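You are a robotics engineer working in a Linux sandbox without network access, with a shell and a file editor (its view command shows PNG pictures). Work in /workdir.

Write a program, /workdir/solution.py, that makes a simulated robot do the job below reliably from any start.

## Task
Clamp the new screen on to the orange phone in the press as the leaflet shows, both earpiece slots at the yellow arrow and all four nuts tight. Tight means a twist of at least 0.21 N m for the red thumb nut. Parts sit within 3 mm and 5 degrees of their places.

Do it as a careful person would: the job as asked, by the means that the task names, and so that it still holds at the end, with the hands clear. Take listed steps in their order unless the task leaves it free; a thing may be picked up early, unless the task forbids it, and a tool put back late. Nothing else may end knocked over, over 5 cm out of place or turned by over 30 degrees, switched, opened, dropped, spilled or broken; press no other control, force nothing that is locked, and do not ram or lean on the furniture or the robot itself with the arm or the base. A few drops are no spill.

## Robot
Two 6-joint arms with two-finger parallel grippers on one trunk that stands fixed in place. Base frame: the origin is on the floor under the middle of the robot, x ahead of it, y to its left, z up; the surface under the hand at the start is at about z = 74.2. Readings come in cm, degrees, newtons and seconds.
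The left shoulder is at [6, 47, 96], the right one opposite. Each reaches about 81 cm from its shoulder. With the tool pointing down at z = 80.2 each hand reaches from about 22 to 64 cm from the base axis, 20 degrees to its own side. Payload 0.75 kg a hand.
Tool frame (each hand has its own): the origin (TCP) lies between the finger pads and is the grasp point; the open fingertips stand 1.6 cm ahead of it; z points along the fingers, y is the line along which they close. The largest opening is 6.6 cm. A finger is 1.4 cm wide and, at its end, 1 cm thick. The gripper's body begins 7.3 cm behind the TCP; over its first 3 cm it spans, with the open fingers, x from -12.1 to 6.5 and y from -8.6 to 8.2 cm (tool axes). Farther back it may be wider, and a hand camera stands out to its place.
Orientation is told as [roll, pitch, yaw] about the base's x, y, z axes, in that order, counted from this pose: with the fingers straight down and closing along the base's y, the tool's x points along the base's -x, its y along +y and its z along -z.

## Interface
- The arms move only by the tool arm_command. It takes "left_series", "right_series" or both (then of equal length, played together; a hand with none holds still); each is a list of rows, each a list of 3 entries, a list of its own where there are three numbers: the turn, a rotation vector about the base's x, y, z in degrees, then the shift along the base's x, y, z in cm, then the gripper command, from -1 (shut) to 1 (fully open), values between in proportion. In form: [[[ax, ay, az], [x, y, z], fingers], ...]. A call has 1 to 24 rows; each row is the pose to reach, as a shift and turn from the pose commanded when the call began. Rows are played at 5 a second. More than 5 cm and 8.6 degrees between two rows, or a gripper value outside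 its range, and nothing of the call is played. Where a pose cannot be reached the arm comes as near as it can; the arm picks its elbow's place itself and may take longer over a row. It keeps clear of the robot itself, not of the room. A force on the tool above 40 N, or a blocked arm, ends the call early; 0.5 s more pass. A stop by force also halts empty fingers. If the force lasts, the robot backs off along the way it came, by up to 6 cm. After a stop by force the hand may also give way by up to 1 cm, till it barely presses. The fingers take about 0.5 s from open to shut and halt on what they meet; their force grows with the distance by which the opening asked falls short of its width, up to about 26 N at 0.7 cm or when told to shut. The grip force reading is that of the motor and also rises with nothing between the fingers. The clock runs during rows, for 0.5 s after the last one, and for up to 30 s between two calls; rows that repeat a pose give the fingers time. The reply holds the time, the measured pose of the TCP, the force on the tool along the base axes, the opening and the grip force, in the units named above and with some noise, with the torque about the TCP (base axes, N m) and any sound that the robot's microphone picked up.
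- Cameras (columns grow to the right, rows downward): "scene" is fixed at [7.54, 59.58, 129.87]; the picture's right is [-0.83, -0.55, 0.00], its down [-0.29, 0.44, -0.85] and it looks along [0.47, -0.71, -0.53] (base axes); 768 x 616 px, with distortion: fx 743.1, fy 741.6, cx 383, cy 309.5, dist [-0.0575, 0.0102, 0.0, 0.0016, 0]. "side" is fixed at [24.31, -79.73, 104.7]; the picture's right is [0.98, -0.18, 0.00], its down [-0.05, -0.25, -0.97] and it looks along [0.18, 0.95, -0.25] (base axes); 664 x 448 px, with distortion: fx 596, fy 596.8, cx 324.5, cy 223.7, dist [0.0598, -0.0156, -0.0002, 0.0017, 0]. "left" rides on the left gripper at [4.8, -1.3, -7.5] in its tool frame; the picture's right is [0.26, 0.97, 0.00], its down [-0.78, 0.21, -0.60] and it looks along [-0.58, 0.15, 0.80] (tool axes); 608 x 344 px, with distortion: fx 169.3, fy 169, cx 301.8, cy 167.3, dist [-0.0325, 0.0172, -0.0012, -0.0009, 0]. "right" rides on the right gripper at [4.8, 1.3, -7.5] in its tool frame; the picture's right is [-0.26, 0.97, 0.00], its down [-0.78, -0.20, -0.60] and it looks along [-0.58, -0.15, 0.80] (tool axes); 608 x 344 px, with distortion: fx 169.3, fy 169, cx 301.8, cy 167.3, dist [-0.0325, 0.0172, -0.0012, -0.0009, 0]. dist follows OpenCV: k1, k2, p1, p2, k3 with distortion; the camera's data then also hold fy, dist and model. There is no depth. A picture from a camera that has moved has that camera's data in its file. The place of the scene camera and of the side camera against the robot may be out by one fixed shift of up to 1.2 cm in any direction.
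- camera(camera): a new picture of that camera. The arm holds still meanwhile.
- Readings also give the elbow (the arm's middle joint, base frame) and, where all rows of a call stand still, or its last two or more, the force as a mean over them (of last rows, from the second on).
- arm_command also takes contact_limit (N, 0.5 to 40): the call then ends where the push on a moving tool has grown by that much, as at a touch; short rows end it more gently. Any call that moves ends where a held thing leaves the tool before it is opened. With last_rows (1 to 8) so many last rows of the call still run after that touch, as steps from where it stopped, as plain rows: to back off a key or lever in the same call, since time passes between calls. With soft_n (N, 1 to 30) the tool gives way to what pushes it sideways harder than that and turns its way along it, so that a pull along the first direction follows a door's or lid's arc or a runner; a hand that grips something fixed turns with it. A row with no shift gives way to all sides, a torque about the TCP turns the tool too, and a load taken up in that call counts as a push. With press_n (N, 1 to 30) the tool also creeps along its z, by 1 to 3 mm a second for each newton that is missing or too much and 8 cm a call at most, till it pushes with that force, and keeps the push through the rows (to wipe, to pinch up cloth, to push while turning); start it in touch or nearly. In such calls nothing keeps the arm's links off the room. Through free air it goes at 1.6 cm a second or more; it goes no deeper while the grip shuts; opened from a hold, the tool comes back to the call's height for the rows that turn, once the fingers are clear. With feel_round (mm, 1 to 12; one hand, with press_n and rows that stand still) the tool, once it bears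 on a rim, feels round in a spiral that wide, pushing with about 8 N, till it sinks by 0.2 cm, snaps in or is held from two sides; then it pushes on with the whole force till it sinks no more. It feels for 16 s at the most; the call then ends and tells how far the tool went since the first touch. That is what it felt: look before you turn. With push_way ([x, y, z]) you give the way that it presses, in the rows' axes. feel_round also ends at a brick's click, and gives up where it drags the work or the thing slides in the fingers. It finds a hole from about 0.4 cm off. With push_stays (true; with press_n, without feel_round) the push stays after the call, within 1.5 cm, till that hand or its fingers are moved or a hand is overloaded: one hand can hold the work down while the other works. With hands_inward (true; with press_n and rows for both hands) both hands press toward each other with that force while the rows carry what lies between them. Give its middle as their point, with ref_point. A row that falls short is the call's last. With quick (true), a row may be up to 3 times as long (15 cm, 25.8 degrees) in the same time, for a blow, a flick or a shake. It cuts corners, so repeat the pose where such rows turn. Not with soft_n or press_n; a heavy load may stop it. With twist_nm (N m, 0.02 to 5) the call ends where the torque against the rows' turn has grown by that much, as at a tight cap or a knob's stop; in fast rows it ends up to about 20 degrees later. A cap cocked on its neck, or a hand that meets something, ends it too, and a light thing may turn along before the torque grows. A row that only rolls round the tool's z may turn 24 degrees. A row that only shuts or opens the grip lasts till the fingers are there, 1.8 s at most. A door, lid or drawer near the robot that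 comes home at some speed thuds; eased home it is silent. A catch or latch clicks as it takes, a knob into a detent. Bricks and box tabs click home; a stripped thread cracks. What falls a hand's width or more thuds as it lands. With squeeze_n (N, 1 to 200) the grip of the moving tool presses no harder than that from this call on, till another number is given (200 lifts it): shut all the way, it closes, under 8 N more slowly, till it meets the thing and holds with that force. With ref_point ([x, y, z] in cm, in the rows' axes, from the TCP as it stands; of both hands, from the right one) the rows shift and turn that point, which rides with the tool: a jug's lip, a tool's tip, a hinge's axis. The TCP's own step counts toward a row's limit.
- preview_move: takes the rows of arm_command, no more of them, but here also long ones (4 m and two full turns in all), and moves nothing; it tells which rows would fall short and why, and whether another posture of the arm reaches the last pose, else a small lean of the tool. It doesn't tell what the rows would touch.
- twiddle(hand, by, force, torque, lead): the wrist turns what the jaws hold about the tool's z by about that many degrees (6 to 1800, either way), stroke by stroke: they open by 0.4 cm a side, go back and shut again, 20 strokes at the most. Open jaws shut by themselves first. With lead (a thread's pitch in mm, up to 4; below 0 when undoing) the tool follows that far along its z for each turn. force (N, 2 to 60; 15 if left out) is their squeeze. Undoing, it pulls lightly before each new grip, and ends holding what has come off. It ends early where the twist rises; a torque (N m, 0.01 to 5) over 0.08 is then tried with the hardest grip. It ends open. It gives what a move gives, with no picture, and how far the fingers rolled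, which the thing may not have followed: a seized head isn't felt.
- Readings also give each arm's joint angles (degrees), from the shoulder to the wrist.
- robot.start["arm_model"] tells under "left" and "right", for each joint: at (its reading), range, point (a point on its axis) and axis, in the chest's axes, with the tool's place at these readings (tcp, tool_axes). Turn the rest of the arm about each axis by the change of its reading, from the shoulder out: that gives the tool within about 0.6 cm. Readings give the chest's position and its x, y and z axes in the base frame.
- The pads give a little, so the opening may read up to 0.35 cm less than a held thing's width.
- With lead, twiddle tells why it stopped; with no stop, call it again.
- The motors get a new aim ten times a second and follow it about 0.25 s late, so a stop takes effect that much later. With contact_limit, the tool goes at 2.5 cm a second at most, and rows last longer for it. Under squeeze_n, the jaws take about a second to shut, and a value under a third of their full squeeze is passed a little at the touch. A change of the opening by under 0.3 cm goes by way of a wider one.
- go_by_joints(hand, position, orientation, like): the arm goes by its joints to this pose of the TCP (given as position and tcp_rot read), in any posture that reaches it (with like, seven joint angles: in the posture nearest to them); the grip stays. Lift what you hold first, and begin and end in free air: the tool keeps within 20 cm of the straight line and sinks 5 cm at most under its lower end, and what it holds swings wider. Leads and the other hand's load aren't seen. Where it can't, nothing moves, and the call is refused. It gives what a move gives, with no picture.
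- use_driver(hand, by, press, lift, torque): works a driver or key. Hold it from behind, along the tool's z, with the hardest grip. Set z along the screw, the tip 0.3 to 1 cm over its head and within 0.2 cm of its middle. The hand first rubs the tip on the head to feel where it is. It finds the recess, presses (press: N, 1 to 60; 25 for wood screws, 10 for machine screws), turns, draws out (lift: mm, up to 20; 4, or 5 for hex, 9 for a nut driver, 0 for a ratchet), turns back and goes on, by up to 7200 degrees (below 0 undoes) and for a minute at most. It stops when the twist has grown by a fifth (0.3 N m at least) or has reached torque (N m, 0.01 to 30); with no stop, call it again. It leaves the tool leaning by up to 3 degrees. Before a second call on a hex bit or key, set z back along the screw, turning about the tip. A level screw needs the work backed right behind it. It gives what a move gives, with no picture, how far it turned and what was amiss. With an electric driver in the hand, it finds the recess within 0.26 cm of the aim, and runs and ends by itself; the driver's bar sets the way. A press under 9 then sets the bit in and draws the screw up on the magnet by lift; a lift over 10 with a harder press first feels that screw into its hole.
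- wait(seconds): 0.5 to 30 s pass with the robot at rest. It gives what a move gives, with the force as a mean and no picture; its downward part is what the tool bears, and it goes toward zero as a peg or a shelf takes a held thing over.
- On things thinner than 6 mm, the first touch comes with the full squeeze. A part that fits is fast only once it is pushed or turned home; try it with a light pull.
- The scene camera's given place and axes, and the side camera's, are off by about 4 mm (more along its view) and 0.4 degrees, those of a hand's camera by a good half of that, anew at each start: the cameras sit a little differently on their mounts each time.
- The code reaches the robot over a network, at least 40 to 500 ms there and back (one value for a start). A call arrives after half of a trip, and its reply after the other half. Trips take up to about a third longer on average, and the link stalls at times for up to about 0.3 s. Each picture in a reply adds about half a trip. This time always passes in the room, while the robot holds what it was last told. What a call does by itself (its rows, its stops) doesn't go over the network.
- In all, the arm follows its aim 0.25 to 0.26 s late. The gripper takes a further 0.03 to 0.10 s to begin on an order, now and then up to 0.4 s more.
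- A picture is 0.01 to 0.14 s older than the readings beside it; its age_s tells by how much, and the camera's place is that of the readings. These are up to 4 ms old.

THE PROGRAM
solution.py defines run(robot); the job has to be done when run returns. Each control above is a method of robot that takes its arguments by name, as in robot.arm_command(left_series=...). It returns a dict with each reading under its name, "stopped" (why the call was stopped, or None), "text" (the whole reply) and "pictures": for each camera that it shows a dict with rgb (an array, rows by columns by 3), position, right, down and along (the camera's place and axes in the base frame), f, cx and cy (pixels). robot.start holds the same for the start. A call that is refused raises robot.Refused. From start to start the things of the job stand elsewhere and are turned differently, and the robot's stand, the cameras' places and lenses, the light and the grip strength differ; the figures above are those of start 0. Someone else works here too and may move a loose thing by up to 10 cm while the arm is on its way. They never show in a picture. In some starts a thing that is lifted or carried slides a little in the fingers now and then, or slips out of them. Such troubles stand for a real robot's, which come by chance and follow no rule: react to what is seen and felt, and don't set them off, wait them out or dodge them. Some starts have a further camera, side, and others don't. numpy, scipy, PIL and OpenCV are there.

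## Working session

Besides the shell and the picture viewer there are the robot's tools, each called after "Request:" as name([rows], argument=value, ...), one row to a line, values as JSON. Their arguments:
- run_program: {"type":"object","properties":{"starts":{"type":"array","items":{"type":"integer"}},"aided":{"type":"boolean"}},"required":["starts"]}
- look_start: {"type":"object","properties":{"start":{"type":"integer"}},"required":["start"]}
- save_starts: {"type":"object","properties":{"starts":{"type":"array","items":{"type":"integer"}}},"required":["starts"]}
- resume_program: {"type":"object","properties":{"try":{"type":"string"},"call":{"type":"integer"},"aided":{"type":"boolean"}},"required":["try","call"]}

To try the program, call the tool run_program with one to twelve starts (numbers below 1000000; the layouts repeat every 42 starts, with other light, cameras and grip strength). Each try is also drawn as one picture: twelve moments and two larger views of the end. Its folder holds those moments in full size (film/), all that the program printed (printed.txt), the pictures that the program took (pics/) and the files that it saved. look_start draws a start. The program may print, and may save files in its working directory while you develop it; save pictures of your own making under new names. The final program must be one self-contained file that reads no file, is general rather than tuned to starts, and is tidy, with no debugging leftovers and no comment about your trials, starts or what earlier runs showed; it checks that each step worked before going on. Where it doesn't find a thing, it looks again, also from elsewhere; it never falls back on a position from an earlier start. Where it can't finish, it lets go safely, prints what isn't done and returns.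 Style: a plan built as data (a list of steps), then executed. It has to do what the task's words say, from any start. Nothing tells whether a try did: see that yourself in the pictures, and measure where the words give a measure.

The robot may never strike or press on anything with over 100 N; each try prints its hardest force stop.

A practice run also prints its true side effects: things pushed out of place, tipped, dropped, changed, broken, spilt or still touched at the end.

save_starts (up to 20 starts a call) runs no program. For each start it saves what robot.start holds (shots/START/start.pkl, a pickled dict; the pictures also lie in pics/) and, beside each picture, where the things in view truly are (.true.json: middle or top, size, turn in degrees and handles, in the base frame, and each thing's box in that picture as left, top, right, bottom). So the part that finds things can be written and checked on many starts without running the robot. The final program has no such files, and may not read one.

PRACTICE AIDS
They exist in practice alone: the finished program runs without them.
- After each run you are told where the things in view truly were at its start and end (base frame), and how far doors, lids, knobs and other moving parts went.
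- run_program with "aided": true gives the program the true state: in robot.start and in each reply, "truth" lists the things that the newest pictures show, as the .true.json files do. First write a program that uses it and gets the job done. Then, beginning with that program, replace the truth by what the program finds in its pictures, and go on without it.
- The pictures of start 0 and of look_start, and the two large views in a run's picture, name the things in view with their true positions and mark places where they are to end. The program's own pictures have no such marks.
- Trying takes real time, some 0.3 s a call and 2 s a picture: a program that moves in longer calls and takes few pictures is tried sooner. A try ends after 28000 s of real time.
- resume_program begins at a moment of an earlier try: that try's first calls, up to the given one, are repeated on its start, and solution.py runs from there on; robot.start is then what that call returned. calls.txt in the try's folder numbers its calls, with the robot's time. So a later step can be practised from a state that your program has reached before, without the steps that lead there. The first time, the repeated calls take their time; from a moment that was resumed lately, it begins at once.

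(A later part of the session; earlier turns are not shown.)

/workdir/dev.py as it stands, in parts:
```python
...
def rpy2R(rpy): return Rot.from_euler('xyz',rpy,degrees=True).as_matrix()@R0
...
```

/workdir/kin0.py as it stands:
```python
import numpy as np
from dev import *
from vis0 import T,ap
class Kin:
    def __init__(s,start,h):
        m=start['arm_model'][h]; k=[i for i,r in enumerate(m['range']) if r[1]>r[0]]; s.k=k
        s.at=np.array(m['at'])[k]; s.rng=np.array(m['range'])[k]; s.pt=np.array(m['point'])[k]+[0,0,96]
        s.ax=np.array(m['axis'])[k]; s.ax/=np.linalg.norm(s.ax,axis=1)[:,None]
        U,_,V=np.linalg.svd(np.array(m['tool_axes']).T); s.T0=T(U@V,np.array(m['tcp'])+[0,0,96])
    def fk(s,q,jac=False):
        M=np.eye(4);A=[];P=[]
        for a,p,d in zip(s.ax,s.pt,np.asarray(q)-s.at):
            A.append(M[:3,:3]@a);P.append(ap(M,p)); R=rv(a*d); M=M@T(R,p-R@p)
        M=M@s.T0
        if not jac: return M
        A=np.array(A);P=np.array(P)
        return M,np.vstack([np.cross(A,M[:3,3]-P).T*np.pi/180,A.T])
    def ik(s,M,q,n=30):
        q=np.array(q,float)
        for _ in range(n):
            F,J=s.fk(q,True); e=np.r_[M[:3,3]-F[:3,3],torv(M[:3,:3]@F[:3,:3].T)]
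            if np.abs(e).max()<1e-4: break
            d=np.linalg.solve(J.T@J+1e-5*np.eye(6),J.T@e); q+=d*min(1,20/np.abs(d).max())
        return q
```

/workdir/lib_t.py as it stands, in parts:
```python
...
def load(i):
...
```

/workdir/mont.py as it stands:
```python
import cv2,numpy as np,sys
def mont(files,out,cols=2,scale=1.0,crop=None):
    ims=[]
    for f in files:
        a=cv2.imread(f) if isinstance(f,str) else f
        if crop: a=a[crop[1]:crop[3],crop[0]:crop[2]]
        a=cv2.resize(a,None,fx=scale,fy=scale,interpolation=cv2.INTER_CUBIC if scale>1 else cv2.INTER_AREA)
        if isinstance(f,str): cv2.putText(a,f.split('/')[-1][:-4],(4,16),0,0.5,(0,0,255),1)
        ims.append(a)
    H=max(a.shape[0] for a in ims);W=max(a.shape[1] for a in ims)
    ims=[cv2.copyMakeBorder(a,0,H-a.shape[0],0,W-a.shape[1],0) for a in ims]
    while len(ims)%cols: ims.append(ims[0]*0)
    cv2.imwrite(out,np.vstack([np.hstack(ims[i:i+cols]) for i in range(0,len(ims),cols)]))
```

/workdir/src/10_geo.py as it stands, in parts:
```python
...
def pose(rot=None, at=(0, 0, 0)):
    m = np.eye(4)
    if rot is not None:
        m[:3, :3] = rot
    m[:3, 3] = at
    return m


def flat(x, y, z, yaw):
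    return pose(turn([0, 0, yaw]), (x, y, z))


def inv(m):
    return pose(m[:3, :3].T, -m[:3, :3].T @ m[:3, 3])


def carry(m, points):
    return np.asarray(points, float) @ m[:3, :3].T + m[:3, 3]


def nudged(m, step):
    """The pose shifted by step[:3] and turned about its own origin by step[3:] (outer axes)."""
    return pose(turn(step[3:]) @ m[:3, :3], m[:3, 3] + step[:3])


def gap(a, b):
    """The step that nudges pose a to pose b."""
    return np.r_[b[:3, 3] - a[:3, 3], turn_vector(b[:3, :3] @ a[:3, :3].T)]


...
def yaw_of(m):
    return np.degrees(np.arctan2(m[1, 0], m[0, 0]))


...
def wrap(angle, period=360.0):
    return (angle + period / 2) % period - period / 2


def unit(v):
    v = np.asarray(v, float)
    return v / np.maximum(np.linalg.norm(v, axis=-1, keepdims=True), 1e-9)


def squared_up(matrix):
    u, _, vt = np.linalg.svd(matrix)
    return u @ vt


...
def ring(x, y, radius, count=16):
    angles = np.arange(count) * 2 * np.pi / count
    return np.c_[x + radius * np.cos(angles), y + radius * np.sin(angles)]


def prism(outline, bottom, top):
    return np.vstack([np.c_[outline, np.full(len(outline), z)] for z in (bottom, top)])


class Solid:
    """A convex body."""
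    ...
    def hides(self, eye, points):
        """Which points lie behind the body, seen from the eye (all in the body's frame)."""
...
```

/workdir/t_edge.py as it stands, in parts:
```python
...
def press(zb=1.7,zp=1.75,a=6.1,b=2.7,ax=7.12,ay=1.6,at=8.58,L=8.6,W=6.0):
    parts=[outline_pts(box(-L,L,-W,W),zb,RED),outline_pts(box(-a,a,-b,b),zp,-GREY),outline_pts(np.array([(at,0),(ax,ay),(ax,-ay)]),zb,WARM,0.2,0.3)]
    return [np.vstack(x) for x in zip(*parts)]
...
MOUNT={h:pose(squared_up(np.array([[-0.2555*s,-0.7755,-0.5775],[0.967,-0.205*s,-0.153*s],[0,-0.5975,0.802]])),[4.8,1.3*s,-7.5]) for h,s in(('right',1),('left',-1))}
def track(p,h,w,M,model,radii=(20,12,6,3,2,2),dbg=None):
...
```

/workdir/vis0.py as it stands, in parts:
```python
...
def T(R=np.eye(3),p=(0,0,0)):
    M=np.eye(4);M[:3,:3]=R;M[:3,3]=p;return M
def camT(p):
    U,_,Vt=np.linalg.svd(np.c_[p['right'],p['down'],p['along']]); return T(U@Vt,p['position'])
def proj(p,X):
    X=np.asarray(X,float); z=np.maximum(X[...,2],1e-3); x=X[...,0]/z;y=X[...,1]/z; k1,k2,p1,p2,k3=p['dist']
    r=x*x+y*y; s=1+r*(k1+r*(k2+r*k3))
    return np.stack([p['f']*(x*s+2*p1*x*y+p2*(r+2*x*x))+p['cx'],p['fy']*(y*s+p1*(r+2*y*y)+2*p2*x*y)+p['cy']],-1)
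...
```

```bash
cd /workdir; cat > m4.py <<'E'
from kin0 import *
import pickle
np.set_printoptions(suppress=True,linewidth=220)
L=pickle.load(open('runs/007_start2/log.pkl','rb'))
K={h:Kin(L[0][2],h) for h in('left','right')}
rows=[]
for n,k,o in L[1:]:
    if 'qc' in o:
        h=o['h'];M=T(rpy2R(o[h+'_tcp_rot']),o[h+'_position']); q=K[h].ik(M,np.array(o[h+'_joint angles'])[K[h].k]); rows.append((o['j'],o['qc']-q,q))
for b in range(0,len(rows),21):
    j=rows[b][0]
    if j==0: print('posture',rows[b][2].round())
    print(j,np.array([r[1][j] for r in rows[b:b+21]]).round(2))
E
python3 m4.py; python3 -c "import matplotlib"
cat > m5.py <<'E'
from t_edge import *
import pickle,sys
from kin0 import Kin,rpy2R
np.set_printoptions(suppress=True,linewidth=220)
def views(d):
    L=pickle.load(open(d+'/log.pkl','rb')); last=None; out=[]
    pr=[t for t in L[0][2]['truth'] if t['name']=='screen press'][0]; Tw=flat(*pr['centre'][:2],74.2,pr['yaw'])
    K={h:Kin(L[0][2],h) for h in('left','right')}
    for n,k,o in L:
        if 'left_position' in o: last=o
        if n=='camera' and k['camera'] in K:
            h=k['camera'];p=o['pictures'][h]; Tt=camT(p)@inv(MOUNT[h]); q=K[h].ik(Tt,np.array(last[h+'_joint angles'])[K[h].k])
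            out.append((h,p,last[h+'_width'],Tt,q))
    return out,Tw,K
def solve(d):
    V,Tw,K=views(d); res=[]; prev={}
    for h,p,w,Tt,q in V:
        best=None
        for g in ([prev[h]] if h in prev else [])+[np.array([0,0,0,0,0,y]) for y in(0,-4,4)]:
            M,e,ok,tg,n=track(p,h,w,inv(nudged(Tt,g)@MOUNT[h])@Tw,press())
            sc=(np.abs(e)<.5).sum()
            if best is None or sc>best[0]: best=(sc,M,e,ok)
            if sc>.85*ok.sum(): break
        sc,M,e,ok=best; true=Tw@inv(M)@inv(MOUNT[h]); g=gap(Tt,true)
        if sc>.7*ok.sum() and sc>80: prev[h]=g; res.append((h,q,Tt,true,sc,p,w,M))
        if __name__=='__main__': print(h[0],q.round(1),g.round(2),sc,ok.sum(),np.median(np.abs(e)).round(2))
    return res,K,Tw
if __name__=='__main__':
    r=solve(sys.argv[1]); pickle.dump(r,open(sys.argv[1]+'/fits.pkl','wb'))
E
python3 m5.py runs/007_start2 | cut -c1-130
```

```text
posture [55. 37. 78.  0. 65.  0.]
0 [ 0.26  0.29  0.27  0.19  0.06  0.08 -0.19 -0.33 -0.16 -0.33 -0.13 -0.35 -0.16 -0.23  0.02 -0.28  0.04  0.06  0.1   0.32  0.13]
1 [-0.49 -0.2  -0.19 -0.45 -0.39 -0.36 -0.72 -1.02 -1.32 -1.58 -1.84 -2.08 -2.37 -2.11 -2.36 -2.   -1.68 -1.36 -1.01 -0.72 -0.72]
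2 [-0.11 -0.07 -0.14  0.03 -0.29  0.02 -0.36 -0.61 -0.62 -0.46 -0.38 -0.59 -0.8  -0.46 -0.69 -0.54 -0.24  0.02 -0.08  0.04  0.09]
3 [ 0.19  0.49  0.34  0.09  0.39  0.35  0.05 -0.25  0.01 -0.29  0.07 -0.23  0.03 -0.27 -0.11  0.16  0.02  0.32  0.17  0.47  0.34]
4 [ 0.24  0.54  0.04  0.33  0.66  0.14 -0.06 -0.43 -0.39 -0.19 -0.41 -0.04 -0.09 -0.45 -0.11 -0.42  0.08  0.39 -0.02  0.28  0.52]
5 [ 0.01  0.2   0.42  0.72  0.06  0.36  0.06 -0.1  -0.41 -0.71 -0.38 -0.68 -0.22  0.07 -0.19 -0.59 -0.29  0.01 -0.04  0.17  0.08]
posture [55. 57. 41. -0. 83. -0.]
0 [ 0.07  0.06  0.24  0.05  0.16  0.15 -0.15  0.04 -0.12 -0.21 -0.18 -0.19 -0.18 -0.18 -0.12 -0.15  0.16  0.16  0.19  0.1   0.12]
1 [-0.55 -0.23 -0.57 -0.35 -0.73 -0.36 -0.83 -0.99 -1.32 -1.54 -1.76 -2.05 -2.38 -2.68 -2.36 -2.44 -1.76 -1.52 -1.17 -0.86 -0.64]
2 [-0.93 -0.37 -0.75 -0.49 -0.36 -0.07 -0.57  0.12 -0.31 -0.39 -0.23 -0.57 -0.66 -0.81 -0.71  0.05 -0.23  0.02 -1.06 -1.35 -1.02]
3 [ 0.1   0.1   0.4   0.39  0.29  0.28 -0.02 -0.01 -0.21 -0.01  0.1  -0.2  -0.1  -0.09  0.01 -0.39 -0.09  0.21  0.21  0.11  0.31]
4 [ 0.28 -0.07  0.29  0.12  0.27  0.35 -0.15  0.26 -0.29  0.39 -0.01 -0.08 -0.24 -0.28 -0.11 -0.06  0.32  0.48  0.08 -0.23 -0.03]
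5 [ 0.05  0.25  0.25  0.27  0.18  0.17 -0.13 -0.13 -0.13 -0.44 -0.34 -0.34 -0.34 -0.25 -0.35 -0.45 -0.06  0.25  0.25  0.36  0.17]
posture [56. 35. 87.  0. 35. -0.]
0 [ 0.19  0.3   0.13  0.17  0.11  0.2  -0.09 -0.14 -0.13  0.06 -0.03 -0.07 -0.25 -0.08 -0.02  0.09  0.26  0.1   0.01  0.28  0.22]
1 [-0.37 -0.45 -0.44 -0.33 -0.21 -0.21 -0.51 -0.86 -1.15 -1.41 -1.72 -1.96 -2.18 -2.09 -2.03 -1.98 -1.66 -1.35 -1.04 -0.74 -0.54]
2 [-0.32 -0.21  0.07 -0.17 -0.33 -0.13 -0.33 -0.67 -0.47 -0.79 -0.42 -0.66 -0.72 -0.44 -0.59 -0.8  -0.51 -0.29 -0.2  -0.21 -0.18]
3 [ 0.46  0.29 -0.19  0.1   0.36 -0.02  0.01 -0.02  0.    0.12 -0.08  0.02  0.11 -0.19 -0.37 -0.01  0.36 -0.08  0.29  0.02  0.23]
4 [ 0.03  0.15  0.33  0.17 -0.15  0.16 -0.12 -0.27 -0.57 -0.21 -0.52 -0.23 -0.48 -0.03 -0.46 -0.25  0.09  0.42  0.16  0.07  0.12]
5 [ 0.26  0.58  0.44  0.28  0.14 -0.03  0.43  0.12 -0.08 -0.38 -0.9  -0.23 -0.52  0.2  -0.16 -0.77 -0.49  0.01  0.13 -0.04 -0.29]
r [54.5 37.1 77.8  0.  65.6 -0.1] [-1.33  2.14 -1.03 -3.08 -7.52 -6.25] 93 215 0.63
r [56.4 37.4 77.9 -0.1 65.7 -0. ] [-1.3   1.75 -1.62 -2.07 -8.85 -3.64] 96 198 0.53
r [53.6 37.6 78.   0.  65.4 -0.3] [-1.35  2.01 -0.59 -3.25 -6.75 -5.73] 88 217 0.65
r [54.6 39.  78.1  0.  65.4 -0.1] [-1.09  1.71 -0.99 -1.13 -7.06 -6.43] 91 192 0.55
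r [54.6 37.5 78.  -0.  65.5 -0.1] [-1.27  2.07 -0.92 -3.01 -7.3  -6.15] 92 217 0.69
r [54.6 37.6 79.5 -0.1 65.5  0. ] [-1.14  1.88 -0.89 -1.91 -6.75 -6.11] 100 205 0.56
r [54.7 37.8 76.7 -0.  65.7  0. ] [-1.32  2.09 -1.04 -3.39 -7.74 -6.08] 90 217 0.7
r [54.7 37.7 78.2  1.5 65.4 -0.1] [-1.14  1.99 -1.07 -2.49 -7.45 -6.37] 94 210 0.58
r [54.7 37.7 78.2 -1.5 65.4 -0.3] [-1.31  1.99 -0.82 -2.75 -6.99 -5.93] 94 222 0.61
r [54.7 37.7 78.3 -0.1 67.2 -0.2] [-1.27  2.03 -0.94 -2.5  -7.02 -6.21] 94 209 0.56
r [54.7 37.6 78.3  0.  64.5 -0.3] [-1.19  2.   -0.94 -2.79 -7.32 -6.12] 91 216 0.67
r [54.7 37.7 78.2  0.  65.5  1.3] [-1.19  1.98 -0.97 -2.6  -7.2  -6.19] 97 212 0.6
r [54.7 37.7 78.2 -0.1 65.4 -1. ] [-1.22  1.98 -1.01 -2.35 -7.3  -6.22] 98 215 0.6
r [54.6 56.5 41.4  0.1 82.9 -0.2] [-0.8   0.61  0.84  5.05  1.02 -0.61] 224 280 0.22
r [56.4 57.  41.6 -0.1 82.5  0.1] [-0.87  0.66  0.84  4.92  1.27 -0.61] 211 276 0.3
r [53.5 57.2 41.7 -0.1 82.5 -0.2] [-0.76  0.6   0.82  4.97  1.19 -0.68] 214 268 0.24
r [54.7 58.6 41.  -0.1 83.2 -0.2] [-0.82  0.64  0.78  4.98  1.25 -0.68] 198 267 0.29
r [54.7 57.4 41.2 -0.  83.  -0.2] [-0.79  0.63  0.87  4.87  1.28 -0.7 ] 219 273 0.26
r [54.7 56.9 42.9 -0.1 83.2 -0.2] [-0.85  0.66  0.78  4.91  1.16 -0.74] 203 272 0.27
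r [54.7 57.6 39.3  0.  83.6 -0.2] [-0.85  0.57  0.85  5.07  1.1  -0.52] 220 273 0.24
r [54.7 57.3 41.1  1.5 83.3 -0.1] [-0.85  0.64  0.84  4.91  1.07 -0.74] 216 276 0.29
r [54.7 57.4 41.1 -1.  83.1 -0.2] [-0.86  0.61  0.8   4.93  1.17 -0.63] 217 272 0.25
r [54.7 57.3 41.4 -0.1 84.5 -0.1] [-0.87  0.63  0.78  4.93  1.08 -0.71] 211 276 0.24
r [54.7 57.3 41.3 -0.  81.7 -0.1] [-0.82  0.58  0.86  5.03  1.07 -0.57] 205 268 0.26
r [54.7 57.3 41.5 -0.1 82.8  1.6] [-0.83  0.61  0.83  5.01  1.18 -0.65] 213 273 0.27
r [54.8 57.2 41.6 -0.1 82.7 -1. ] [-0.78  0.62  0.85  4.88  1.33 -0.71] 212 273 0.28
l [55.4 34.3 86.8  0.3 34.7 -0.4] [-0.24 -0.61  0.07  0.05 -3.37 -3.48] 149 261 0.38
l [57.2 34.6 87.1 -0.  34.1  0. ] [-0.34 -0.65  0.26  0.59 -3.31 -4.01] 150 270 0.42
l [54.1 34.7 87.   0.4 34.4 -0.6] [-0.26 -0.81  0.21  1.27 -3.22 -3.28] 148 229 0.21
l [55.4 36.1 87.   0.2 34.3 -0.3] [-0.26 -0.72  0.04  0.39 -3.73 -3.56] 168 261 0.28
l [55.5 34.6 86.9 -0.  34.7 -0.3] [-0.23 -0.63  0.05  0.17 -3.57 -3.45] 157 260 0.32
l [55.5 34.7 88.5 -0.4 34.3  0.2] [-0.24 -0.68  0.04  0.34 -3.7  -3.54] 162 262 0.28
l [55.6 34.8 86.  -0.3 34.6  0.4] [-0.24 -0.59  0.11  0.09 -3.39 -3.38] 148 255 0.39
l [55.6 34.9 86.9  1.8 34.4 -0.2] [-0.23 -0.63  0.1   0.28 -3.37 -3.55] 152 268 0.39
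l [55.6 34.9 86.9 -1.4 34.8  0. ] [-0.25 -0.68  0.09  0.35 -3.64 -3.51] 156 255 0.29
l [55.6 34.9 87.  -0.1 36.   0.3] [-0.19 -0.65  0.    0.21 -3.72 -3.47] 161 263 0.31
l [55.5 35.  86.9  0.3 33.3 -0.2] [-0.27 -0.63  0.11  0.12 -3.39 -3.48] 155 263 0.4
l [55.5 35.  86.9 -0.  34.5  1.7] [-0.25 -0.63  0.06  0.22 -3.65 -3.49] 152 264 0.33
l [55.5 35.  87.1 -0.2 34.4 -0.7] [-0.25 -0.64  0.07  0.24 -3.64 -3.52] 167 260 0.29Traceback (most recent call last):
  File "<string>", line 1, in <module>
    import matplotlib
ModuleNotFoundError: No module named 'matplotlib'
```

```bash
cd /workdir; cat > m6.py <<'E'
from m5 import *
from mont import mont
V,Tw,K=views('runs/007_start2'); ims=[]
for i in(0,13,26):
    h,p,w,Tt,q=V[i]
    M,e,ok,tg,n=track(p,h,w,inv(nudged(Tt,np.array([0,0,0,4,0,0] if h=='right' else [0,0,0,0,-3,-3]))@MOUNT[h])@Tw,press())
    print(gap(Tt,Tw@inv(M)@inv(MOUNT[h])).round(2))
    a=cv2.resize(p['rgb'][...,::-1],None,fx=3,fy=3,interpolation=cv2.INTER_CUBIC); u=proj(p,carry(M,press()[0]))
    for x,t,r in zip(u[ok],tg[ok],e):
        cv2.circle(a,tuple(((x+.5)*3).astype(int)),1,(0,255,0) if abs(r)<.5 else (0,0,255),-1)
    ims.append(a[:620,550:1250])
mont(ims,'v/a.png',3)
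E
python3 m6.py
```

```text
[-1.33  2.15 -1.02 -3.1  -7.54 -6.26]
[-0.8   0.61  0.84  5.05  1.02 -0.61]
[-0.24 -0.61  0.08  0.06 -3.38 -3.48]
```

View /workdir/v/a.png

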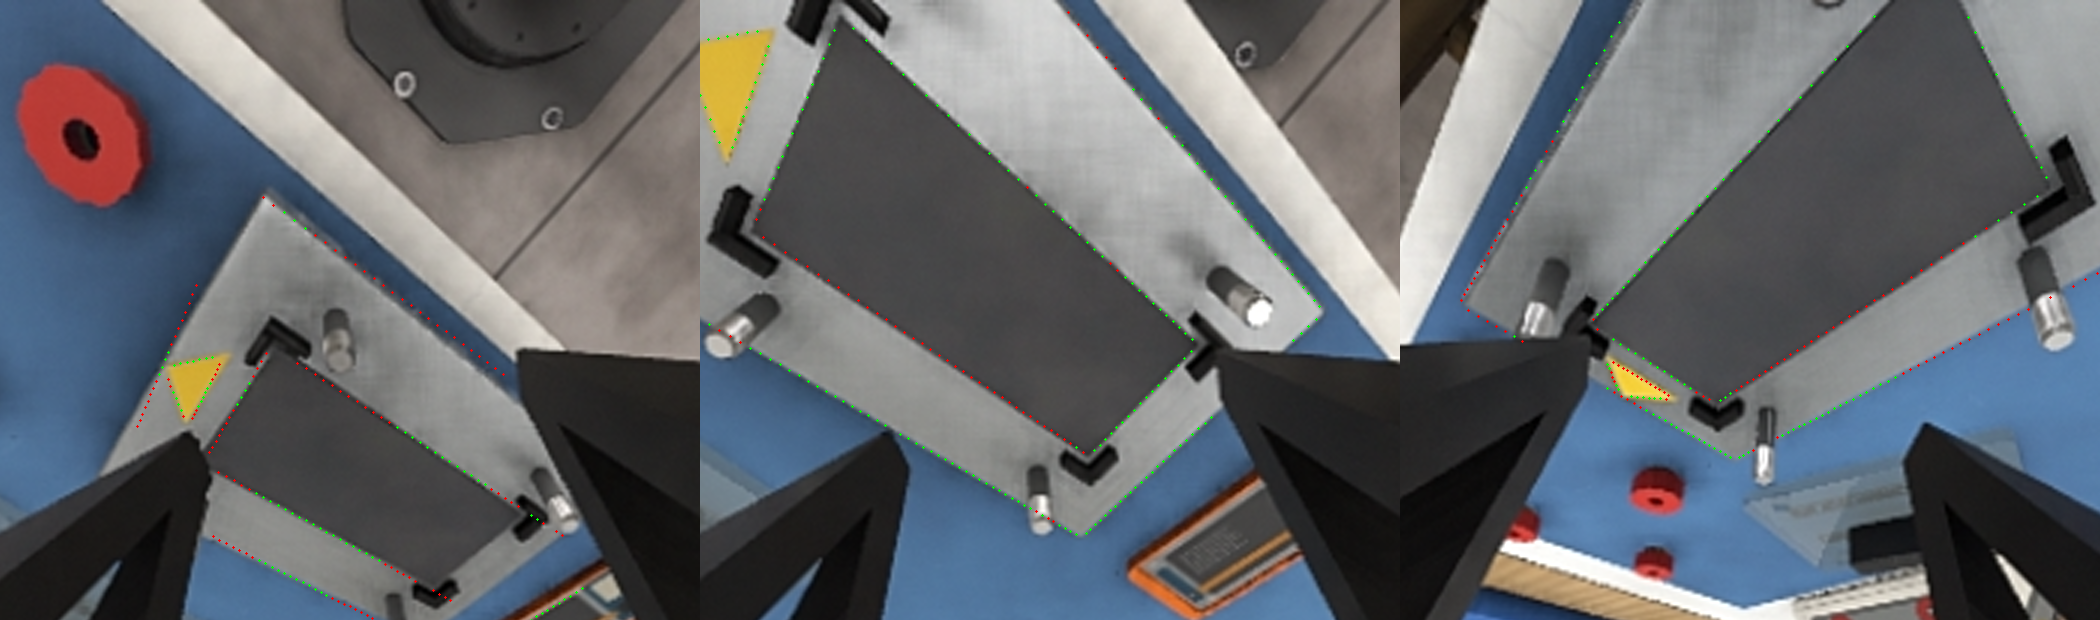

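```bash
cd /workdir; cat > src/20_parts.py <<'E'
# ------------------------------------------------------------------- parts
# Each part has its origin in the middle of its underside and its x along its length,
# toward the earpiece slot (on the press: toward the arrow).

TABLE = 74.2
BRIGHT = np.array([1, 1, 1]) / 3
REDDER = np.array([1.0, 0, 0])
WARMER = np.array([0.6, 0, -0.6])
RUDDIER = np.array([0.7, -0.35, -0.35])


class Outline:
    """A closed line in a level plane, across which a mix of the colours falls outward.

    With a bottom it is the silhouette of an upright prism."""

    def __init__(self, corners, top, mix, bottom=None, spacing=0.3, weight=1.0):
        points, normals = [], []
        for a, b in zip(corners, np.roll(corners, -1, 0)):
            length = np.linalg.norm(b - a)
            along = (b - a) / length
            trim = 0.12 if length > 0.7 else 0.0
            count = max(1, round((length - 2 * trim) / spacing))
            for s in trim + (np.arange(count) + 0.5) / count * (length - 2 * trim):
                points.append([*(a + s * along), top])
                normals.append([along[1], -along[0], 0])
        self.points, self.normals = np.array(points), np.array(normals)
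        self.mix, self.bottom, self.weight = mix, bottom, weight

    def seen_from(self, eye):
        points = self.points.copy()
        if self.bottom is not None:
            points[((eye - points) * self.normals).sum(1) > 0, 2] = self.bottom
        count = len(points)
        return points, self.normals, np.tile(self.mix, (count, 1)), np.full(count, self.weight)


class Part:
    def __init__(self, name, outlines, solids, period=360.0, screens=()):
        self.name, self.outlines, self.solids = name, outlines, solids
        self.period = period    # the least turn after which it looks the same; 0 if it is round
        self.screens = screens  # bodies that hide its own outlines

    def edges(self, eye):
        """Points, outward normals, colour mixes and weights of the edges that the eye sees."""
        columns = [np.concatenate(c) for c in zip(*(o.seen_from(eye) for o in self.outlines))]
        seen = np.ones(len(columns[0]), bool)
        for solid in self.screens:
            seen &= ~solid.hides(eye, columns[0])
        return [c[seen] for c in columns]


DECK = 1.7
STUDS = np.array([(x, y) for x in (5.1, -5.1) for y in (4.5, -4.5)])
STUD_TOP = 4.7
STUD_SOLIDS = [Solid(prism(ring(x, y, 0.5, 8), DECK, STUD_TOP)) for x, y in STUDS]
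BRACKETS = [Solid(prism(box(*sorted((sx * x0, sx * 6.75)), *sorted((sy * y0, sy * 3.45))), DECK, 2.45))
            for sx in (1, -1) for sy in (1, -1) for x0, y0 in ((5.15, 2.95), (6.25, 1.85))]
PRESS_RIM = Outline(box(-8.6, 8.6, -6, 6), DECK, REDDER)
ARROW = Outline(np.array([(8.58, 0), (7.12, 1.6), (7.12, -1.6)]), DECK, WARMER, spacing=0.15)
PAD = Outline(box(-6.07, 6.07, -2.75, 2.75), DECK + 0.03, -BRIGHT)
PRESS = Part('press', [PRESS_RIM, ARROW, PAD],
             [Solid(prism(box(-8.6, 8.6, -6, 6), 0, DECK))] + STUD_SOLIDS,
             screens=STUD_SOLIDS + BRACKETS)

E
cat > src/30_vision.py <<'E'
# ------------------------------------------------------------------ vision

MOUNT = {hand: pose(squared_up(np.array([[-0.2555 * s, -0.7755, -0.5775],
                                         [0.967, -0.205 * s, -0.153 * s],
                                         [0.0, -0.5975, 0.802]])), (4.8, 1.3 * s, -7.5))
         for hand, s in (('right', 1), ('left', -1))}
FINGER_TIP = Solid([(x, y, 1.8) for x in (0.9, -0.5) for y in (-0.12, 0.45)]
                   + [(x, y, -3) for x in (2.25, -1.7) for y in (-0.12, 1.9)])
FINGER_ROOT = Solid([(x, y, z) for y in (-0.12, 2.5)
                     for x, z in ((2.25, -3), (-1.7, -3), (2.95, -4.2), (2.95, -5.2), (2.2, -6.5), (-1.9, -6.5))])


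def finger_solids(opening):
    """The fingers' bodies with their places in the tool's frame."""
    places = [pose(np.diag([1.0, s, 1.0]), (0, s * opening / 2, 0)) for s in (1, -1)]
    return [(solid, place) for place in places for solid in (FINGER_TIP, FINGER_ROOT)]


class View:
    """A picture, the best guess of its camera's pose, and the bodies that block its sight."""

    def __init__(self, picture):
        self.rgb = picture['rgb'].astype(np.float32)
        self.focal = np.array([picture['f'], picture.get('fy', picture['f'])])
        self.centre = np.array([picture['cx'], picture['cy']])
        self.dist = picture.get('dist', np.zeros(5))
        axes = squared_up(np.c_[picture['right'], picture['down'], picture['along']])
        self.told = pose(axes, picture['position'])
        self.pose = self.told
        self.blocks = []  # (solid, its pose in the camera's frame)

    def pixels(self, points):
        local = carry(inv(self.pose), points)
        depth = np.maximum(local[..., 2], 0.05)
        x, y = np.clip(local[..., 0] / depth, -3, 3), np.clip(local[..., 1] / depth, -3, 3)
        k1, k2, p1, p2, k3 = self.dist
        r = x * x + y * y
        scale = 1 + r * (k1 + r * (k2 + r * k3))
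        bent = np.stack([x * scale + 2 * p1 * x * y + p2 * (r + 2 * x * x),
                         y * scale + p1 * (r + 2 * y * y) + 2 * p2 * x * y], -1)
        return bent * self.focal + self.centre

    def sees(self, points, also=()):
        """Which points are in the picture and hidden by nothing; also: more (solid, world pose)."""
        at = self.pixels(points)
        local = carry(inv(self.pose), points)
        seen = (local[:, 2] > 1) & (at > 3).all(1) & (at < np.array(self.rgb.shape[1::-1]) - 4).all(1)
        for solid, place in self.blocks:
            back = inv(place)
            seen[seen] = ~solid.hides(back[:3, 3], carry(back, local[seen]))
        for solid, place in also:
            back = inv(place)
            seen[seen] = ~solid.hides(carry(back, self.pose[:3, 3]), carry(back, points[seen]))
        return seen

    def colours(self, at, smooth=cv2.INTER_LINEAR):
        at = at.astype(np.float32)
        return cv2.remap(self.rgb, at[..., 0], at[..., 1], smooth, borderMode=cv2.BORDER_REPLICATE)


def scan(view, part, centre, reach, yaws, cell=0.25, keep=3):
    """The likeliest level poses of a part within reach of a point, as (score, pose)."""
    span = int(np.ceil(reach / cell))
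    margin = int(np.ceil(max(np.linalg.norm(o.points[:, :2], axis=1).max() for o in part.outlines) / cell)) + 2
    steps = np.arange(-span - margin, span + margin + 1) * cell
    grid = np.stack([*np.meshgrid(steps, steps), np.zeros((len(steps),) * 2)], -1) + centre
    slopes, maps = {}, {}

    def edge_map(level, mix, sector):
        if level not in slopes:
            points = grid + level * 0.2 * UP
            image = cv2.GaussianBlur(view.colours(view.pixels(points)), (0, 0), 0.6)
            coarse = points[::2, ::2]
            seen = view.sees(coarse.reshape(-1, 3)).reshape(coarse.shape[:2]).astype(np.uint8)
            seen = cv2.erode(cv2.resize(seen, image.shape[:2], interpolation=cv2.INTER_NEAREST), np.ones((3, 3)))
            slopes[level] = (*np.gradient(image, axis=(1, 0)), seen > 0)
        if (level, mix, sector) not in maps:
            across, along, seen = slopes[level]
            gx, gy = across @ np.float32(mix), along @ np.float32(mix)
            c, s = np.cos(sector * np.pi / 12), np.sin(sector * np.pi / 12)
            fall = -(gx * c + gy * s) - np.abs(gy * c - gx * s)
            score = cv2.dilate(np.clip(fall / 9, 0, 1).astype(np.float32), np.ones((2, 2)))
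            score = np.where(seen, cv2.blur(score, (2, 2), anchor=(0, 0)), np.float32(0.3))
            maps[level, mix, sector] = score
        return maps[level, mix, sector]

    size = 2 * span + 1
    scores = np.zeros((len(yaws), size, size), np.float32)
    for total, yaw in zip(scores, yaws):
        place = flat(*centre, yaw)
        points, normals, mixes, weights = part.edges(carry(inv(place), view.pose[:3, 3]))
        every = 2 if len(points) > 150 else 1
        points, normals = points[::every] @ place[:3, :3].T, normals[::every] @ place[:3, :3].T
        sectors = np.round(np.arctan2(normals[:, 1], normals[:, 0]) * 12 / np.pi).astype(int) % 24
        cells = np.round(points[:, :2] / cell).astype(int) + margin
        weights = weights[::every] / weights[::every].sum()
        for (i, j), z, mix, sector, weight in zip(cells, points[:, 2], mixes[::every], sectors, weights):
            total += np.float32(weight) * edge_map(round(z / 0.2), tuple(mix), sector)[j:j + size, i:i + size]
    found = []
    for _ in range(keep):
        k, j, i = np.unravel_index(scores.argmax(), scores.shape)
        found.append((float(scores[k, j, i]),
                      flat(centre[0] + (i - span) * cell, centre[1] + (j - span) * cell, centre[2], yaws[k])))
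        alike = np.abs(wrap(np.asarray(yaws) - yaws[k], part.period or 360)) < 25
        scores[alike, max(0, j - 4):j + 5, max(0, i - 4):i + 5] = 0
    return found


class Fit:
    """A part's pose in a view, how well its edges bear it out, and what they tell (information)."""

    def __init__(self, place, match, count, information):
        self.place, self.match, self.count, self.information = place, match, count, information


def edge_offsets(view, at, along, across, mixes, reach):
    """How far across its line each edge is found (pixels), and how strong it is there."""
    steps = np.arange(-reach - 1.5, reach + 1.6, 0.5)
    line = at[:, None] + across[:, None] * steps[:, None]
    profile = sum((view.colours(line + shift * along[:, None], cv2.INTER_CUBIC) * mixes[:, None]).sum(2)
                  for shift in (-1, 0, 1)) / 3
    fall, steps = profile[:, :-4] - profile[:, 4:], steps[2:-2]
    rows = np.arange(len(at))
    peak = (fall[:, 1:-1] >= fall[:, :-2]) & (fall[:, 1:-1] >= fall[:, 2:])
    merit = np.minimum(fall, 25 + 0.15 * fall) * np.exp(-0.5 * (steps / (1.2 * reach)) ** 2)
    best = np.argmax(np.where(peak, merit[:, 1:-1], -1e3), 1) + 1
    before, top, after = fall[rows, best - 1], fall[rows, best], fall[rows, best + 1]
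    fine = np.clip(0.5 * (before - after) / np.minimum(before - 2 * top + after, -1e-6), -1, 1)
    return steps[best] + 0.5 * fine, np.where(peak[rows, best - 1], top, 0)


def fit_edges(view, part, start, expected, spread, reaches=(6, 4, 2.5, 2, 1.5), also=()):
    """Fit a part's pose to the edges, under a prior of the given mean and covariance."""
    place, firmness = start, np.linalg.inv(spread)
    for reach in reaches:
        points, normals, mixes, weights = part.edges(carry(inv(place), view.pose[:3, 3]))
        seen = view.sees(carry(place, points), also)
        if seen.sum() < 8:
            return Fit(place, 0.0, 0, np.zeros((6, 6)))
        points, normals, mixes, weights = points[seen], normals[seen], mixes[seen], weights[seen]
        at = view.pixels(carry(place, points))
        along = unit(view.pixels(carry(place, points + 0.02 * np.cross(UP, normals))) - at)
        across = np.c_[along[:, 1], -along[:, 0]]
        across *= np.sign(((view.pixels(carry(place, points + 0.02 * normals)) - at) * across).sum(1))[:, None]
        offsets, strength = edge_offsets(view, at, along, across, mixes, reach)
        goal = at + across * offsets[:, None]
        trust = weights * np.clip((strength - 4) / 12, 0, 1)

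        def misses(m):
            return ((view.pixels(carry(m, points)) - goal) * across).sum(1)

        base = misses(place)
        slope = np.stack([(misses(nudged(place, 0.01 * e)) - base) / 0.01 for e in np.eye(6)], 1)
        off, step = gap(expected, place), np.zeros(6)
        for scale in np.geomspace(reach, max(0.35, reach / 5), 6):
            weight = trust / (1 + ((base + slope @ step) / scale) ** 2) ** 2 / max(0.7, scale) ** 2
            information = slope.T @ (slope * weight[:, None])
            step = -np.linalg.solve(information + firmness, slope.T @ (weight * base) + firmness @ off)
        place = nudged(place, step)
    good = (np.abs(misses(place)) < 0.8) & (strength > 6)
    return Fit(place, weights[good].sum() / weights.sum(), int(good.sum()), information)


def lever(point, pivot):
    """Maps a nudge about the pivot to the nudge of something that lies at the point."""
    m = np.eye(6)
    m[:3, 3:] = np.radians(np.cross(np.eye(3), point - pivot).T)
    return m

E
cat > load.py <<'E'
import glob
for _f in sorted(glob.glob('/workdir/src/*.py')): exec(compile(open(_f).read(),_f,'exec'))
import pickle
np.set_printoptions(suppress=True,linewidth=200)
def overlay(view,items,scale=3,crop=None,also=()):
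    a=cv2.resize(view.rgb[...,::-1].astype(np.uint8),None,fx=scale,fy=scale,interpolation=cv2.INTER_CUBIC); U=[]
    for part,M in items:
        P=carry(M,part.edges(carry(inv(M),view.pose[:3,3]))[0]); u=view.pixels(P); U.append(u)
        for x,s in zip(u,view.sees(P,also)):
            if np.abs(x).max()<5000: cv2.circle(a,tuple(((x+.5)*scale*16-8).astype(int)),16,(0,255,0) if s else (255,0,255),-1,shift=4)
    if crop:
        c=(np.clip(np.vstack(U),0,view.rgb.shape[1::-1]).mean(0)*scale).astype(int); x0=max(0,min(c[0]-crop[0]//2,a.shape[1]-crop[0])); y0=max(0,min(c[1]-crop[1]//2,a.shape[0]-crop[1])); a=a[y0:y0+crop[1],x0:x0+crop[0]]
    return a
E
cat > m5.py <<'E'
from load import *
import sys,time
from kin0 import Kin
def views(d):
    L=pickle.load(open(d+'/log.pkl','rb')); last=None; out=[]
    tr={t['name']:flat(*t['centre'][:2],t['foot_top_z'][0],t['yaw']) for t in L[0][2]['truth'] if 'foot_top_z' in t and 'yaw' in t}
    K={h:Kin(L[0][2],h) for h in('left','right')}
    for n,k,o in L:
        if 'left_position' in o: last=o
        if n=='camera' and k['camera'] in K:
            h=k['camera'];v=View(o['pictures'][h]); v.tool=v.told@inv(MOUNT[h]); v.q=K[h].ik(v.tool,np.array(last[h+'_joint angles'])[K[h].k]); v.h=h
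            v.blocks=[(s,inv(MOUNT[h])@p) for s,p in finger_solids(last[h+'_width'])]; out.append(v)
    return out,tr,K
def locate(v,part,Tw,sp=0.8,sr=4):
    G=lever(Tw[:3,3],v.tool[:3,3]); C=G@np.diag([sp**2]*3+[sr**2]*3)@G.T+np.diag([4,4,0,0,0,25]); best=None
    for sc,M in scan(v,part,Tw[:3,3],4,yaw_of(Tw)+np.arange(-12,13,3)):
        f=fit_edges(v,part,M,M,C,(10,8,6,4,2.5,2,1.5))
        if best is None or f.count>best.count: best=f
    return best
if __name__=='__main__':
  for d in sys.argv[1:]:
    V,tr,K=views(d); Tw=tr['screen press']; res=[]; t=time.time()
    for v in V:
        f=locate(v,PRESS,Tw); true=Tw@inv(f.place)@v.tool
        v.fit=f; v.true=true
        if f.match>.8 and f.count>100: res.append(v)
        else: print('bad',v.h[0],v.q.round(),gap(v.tool,true).round(2),round(f.match,2),f.count)
    print(len(res),len(V),(time.time()-t)/len(V))
    for h in K:
        R=[v for v in res if v.h==h]
        def err(x): return np.array([gap(K[h].fk(v.q+x[:6]),nudged(Tw,np.r_[x[6:8],0,0,0,x[8]])@inv(v.fit.place)@v.tool) for v in R])
        s=least_squares(lambda x:np.r_[(err(x)*[5,5,5,1,1,1]).ravel(),x[6:]*[10,10,1]],np.zeros(9))
        print(h,len(R),'raw mean',err(np.zeros(9)).mean(0).round(2),'sd',err(np.zeros(9)).std(0).round(2)); print('  offs',s.x.round(2),'resid sd',err(s.x).std(0).round(2))
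    pickle.dump([(v.h,v.q,v.tool,v.true) for v in res],open(d+'/fits.pkl','wb'))
E
python3 m5.py runs/007_start2 runs/006_start2 runs/006_start13
```

```text
39 39 0.24608888381566757
left 13 raw mean [-0.39 -0.75  0.22  0.96 -3.65 -3.73] sd [0.04 0.02 0.07 0.14 0.38 0.07]
  offs [ 1.62 -0.04  0.03 -4.34 -1.21  0.23  0.   -0.   -0.01] resid sd [0.04 0.02 0.06 0.13 0.38 0.09]
right 26 raw mean [-0.92  0.62  0.7   5.05  0.34 -1.1 ] sd [0.02 0.02 0.12 0.17 0.37 0.43]
  offs [-0.06 -2.17  2.76  3.46 -3.9  -0.8   0.25  0.35  0.68] resid sd [0.11 0.18 0.04 0.26 0.22 0.06]
40 40 0.26478416919708253
left 20 raw mean [ 0.02 -0.53  0.36  1.7  -2.83 -2.33] sd [0.19 0.13 0.18 0.26 0.6  0.66]
  offs [ 1.38  0.02 -0.6  -3.48  0.1  -0.15 -0.08  0.12 -0.  ] resid sd [0.12 0.11 0.04 0.23 0.58 0.14]
right 20 raw mean [-0.71  0.54  0.98  4.67  0.58 -1.13] sd [0.3  0.18 0.18 0.31 0.99 0.59]
  offs [-0.2  -2.43  2.91  3.57 -3.73 -1.21  0.12  0.16  0.89] resid sd [0.24 0.17 0.14 0.28 0.8  0.11]
bad l [49. 59. 46.  5. 71. 87.] [ 2.33 -3.18 -0.24 -4.04 -3.23  0.29] 0.26 59
39 40 0.22855304479598998
left 19 raw mean [ 0.08  0.27  0.79 -6.38  4.88  5.79] sd [0.19 0.33 0.46 0.75 0.79 1.37]
  offs [-2.71 -1.68  1.81  7.79 -1.78  1.58  0.13 -0.17  0.18] resid sd [0.16 0.25 0.43 0.71 0.77 0.34]
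right 20 raw mean [ 0.08  0.09  0.5   0.66 -0.9  -1.84] sd [0.12 0.18 0.15 0.4  0.67 0.2 ]
  offs [ 0.25 -0.97  0.93 -0.76 -1.13  2.64  0.    0.01 -0.32] resid sd [0.11 0.15 0.12 0.33 0.51 0.12]
```

```bash
cd /workdir; cat > refine.py <<'E'
from m5 import *
def refine(VF,make,x0,names,iters=3,sig=None):
    """VF: list of (view, pose, also). make(x)->list of Outline (fixed sample counts)."""
    x=np.array(x0,float); M=[m for v,m,a in VF]; sig=np.array(sig if sig is not None else [0.3]*len(x))
    for it in range(iters):
        H=np.diag(1/sig**2); g=(x-x0)/sig**2; keep=[]; allr=[]
        base=make(x); alt=[make(x+0.01*e) for e in np.eye(len(x))]
        for k,(v,_,also) in enumerate(VF):
            m=M[k]; f=fit_edges(v,base,m,m,np.diag([1,1,1,9,9,9.]),(2,1.5),also); m=M[k]=f.place; eye=carry(inv(m),v.pose[:3,3])
            def cols(p): return [np.concatenate(c) for c in zip(*(o.seen_from(eye) for o in p.outlines))]
            c=cols(base); P,N,W=c[0],c[1],c[2]; ok=v.sees(carry(m,P),also)
            for s in base.screens: ok&=~s.hides(eye,P)
            oid=np.concatenate([[i]*len(o.seen_from(eye)[0]) for i,o in enumerate(base.outlines)])[ok]
            P,N,W=P[ok],N[ok],W[ok]; Tg=c[4][ok] if len(c)>4 else np.cross(UP,N); at=v.pixels(carry(m,P)); al=unit(v.pixels(carry(m,P+.02*Tg))-at); ac=np.c_[al[:,1],-al[:,0]]
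            ac*=np.sign(((v.pixels(carry(m,P+.02*N))-at)*ac).sum(1))[:,None]
            off,st=edge_offsets(v,at,al,ac,W,2); w=(st>8)/(1+(off/.6)**2)**2/.7**2
            d=lambda u:((u-at)*ac).sum(1)/.01
            Jp=np.stack([d(v.pixels(carry(nudged(m,.01*e),P))) for e in np.eye(6)],1)
            cs=[cols(a)[0] for a in alt]
            Jx=np.stack([d(v.pixels(carry(m,a[ok]))) if len(a)==len(ok) else 0*off for a in cs],1)
            A=np.linalg.inv(Jp.T@(Jp*w[:,None])+1e-2*np.eye(6)); B=Jx.T@(Jp*w[:,None])
            H+=Jx.T@(Jx*w[:,None])-B@A@B.T; g+=-(Jx.T@(w*off)-B@A@(Jp.T@(w*off))); allr.append(np.c_[oid,off,st])
        x-=np.linalg.solve(H,g); r=np.vstack(allr)
    print({n:round(float(a),3) for n,a in zip(names,x)}); print('  sd',np.sqrt(np.diag(np.linalg.inv(H))).round(3))
    print('  per outline (n, mean, mad, strength, inl)',[(int((r[:,0]==i).sum()),*[round(float(z),2) for z in(np.median(r[r[:,0]==i,1]),np.median(np.abs(r[r[:,0]==i,1])),np.median(r[r[:,0]==i,2]),np.mean((np.abs(r[r[:,0]==i,1])<.8)&(r[r[:,0]==i,2]>6)))]) for i in range(len(base.outlines)) if (r[:,0]==i).any()])
    return x,M
E
python3 - <<'E'
import re
s=open('/workdir/src/20_parts.py').read()
s=s.replace("""        return points, self.normals, np.tile(self.mix, (count, 1)), np.full(count, self.weight)
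""","""        return (points, self.normals, np.tile(self.mix, (count, 1)), np.full(count, self.weight),
                np.cross(UP, self.normals))


class Post:
    \"\"\"The two flanks of an upright cylinder.\"\"\"

    def __init__(self, x, y, radius, bottom, top, mix, count=6):
        self.points = np.c_[np.tile([x, y], (count, 1)), np.linspace(bottom, top, count)]
        self.radius, self.mix = radius, mix

    def seen_from(self, eye):
        side = unit(np.cross(UP, eye - self.points))
        normals = np.vstack([side, -side])
        count = len(normals)
        return (np.tile(self.points, (2, 1)) + self.radius * normals, normals,
                np.tile(self.mix, (count, 1)), np.ones(count), np.tile(UP, (count, 1)))
""").replace("colour mixes and weights of","colour mixes, weights and directions of")
open('/workdir/src/20_parts.py','w').write(s)
s=open('/workdir/src/30_vision.py').read()
s=s.replace("points, normals, mixes, weights = part.edges(carry(inv(place), view.pose[:3, 3]))\n        every","points, normals, mixes, weights, _ = part.edges(carry(inv(place), view.pose[:3, 3]))\n        every")
s=s.replace("""        points, normals, mixes, weights = part.edges(carry(inv(place), view.pose[:3, 3]))
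        seen = view.sees(carry(place, points), also)""","""        edges = part.edges(carry(inv(place), view.pose[:3, 3]))
        seen = view.sees(carry(place, edges[0]), also)""")
s=s.replace("points, normals, mixes, weights = points[seen], normals[seen], mixes[seen], weights[seen]","points, normals, mixes, weights, ways = (column[seen] for column in edges)")
s=s.replace("0.02 * np.cross(UP, normals)","0.02 * ways")
open('/workdir/src/30_vision.py','w').write(s)
E
cat > m7.py <<'E'
from refine import *
VF=[]
for d in('runs/006_start2','runs/006_start13'):
    V,tr,K=views(d)
    for v in V[:14]+V[20:34]:
        f=locate(v,PRESS,tr['screen press'])
        if f.match>.8: VF.append((v,f.place,()))
def make(x):
    a,b,zp,ax,ay,at,sx,sy,sr,L,W=x
    return Part('p',[Outline(box(-L,L,-W,W),DECK,REDDER),Outline(np.array([(at,0),(ax,ay),(ax,-ay)]),DECK,WARMER,spacing=.15),Outline(box(-a,a,-b,b),DECK+zp,-BRIGHT)]+[Post(i*sx,j*sy,sr,2.0,3.0,-BRIGHT) for i in(1,-1) for j in(1,-1)],[],screens=[Solid(prism(ring(x,y,.37,8),DECK,STUD_TOP)) for x,y in STUDS]+BRACKETS)
x,M=refine(VF,make,[6.07,2.75,.03,7.12,1.6,8.58,5.1,4.5,.4,8.6,6.],'a b zp ax ay at sx sy sr L W'.split(),4,sig=[.3]*9+[.001,.3])
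from mont import mont
mont([overlay(VF[i][0],[(make(x),M[i])],4,(900,700)) for i in(1,18)],'v/a.png',2)
E
python3 m7.py
```

```text
{'a': 6.064, 'b': 2.729, 'zp': 0.134, 'ax': 7.078, 'ay': 1.645, 'at': 8.537, 'sx': 5.045, 'sy': 4.44, 'sr': 0.386, 'L': 8.6, 'W': 5.981}
  sd [0.003 0.002 0.006 0.003 0.009 0.007 0.004 0.003 0.002 0.001 0.002]
  per outline (n, mean, mad, strength, inl) [(7787, -0.0, 0.09, 73.58, 0.98), (1919, 0.03, 0.17, 52.26, 0.98), (5645, -0.03, 0.14, 71.31, 0.99), (430, -0.03, 0.15, 57.68, 0.96), (450, 0.03, 0.17, 60.64, 0.97), (516, -0.04, 0.12, 69.86, 0.99), (325, -0.0, 0.17, 73.95, 0.92)]
```

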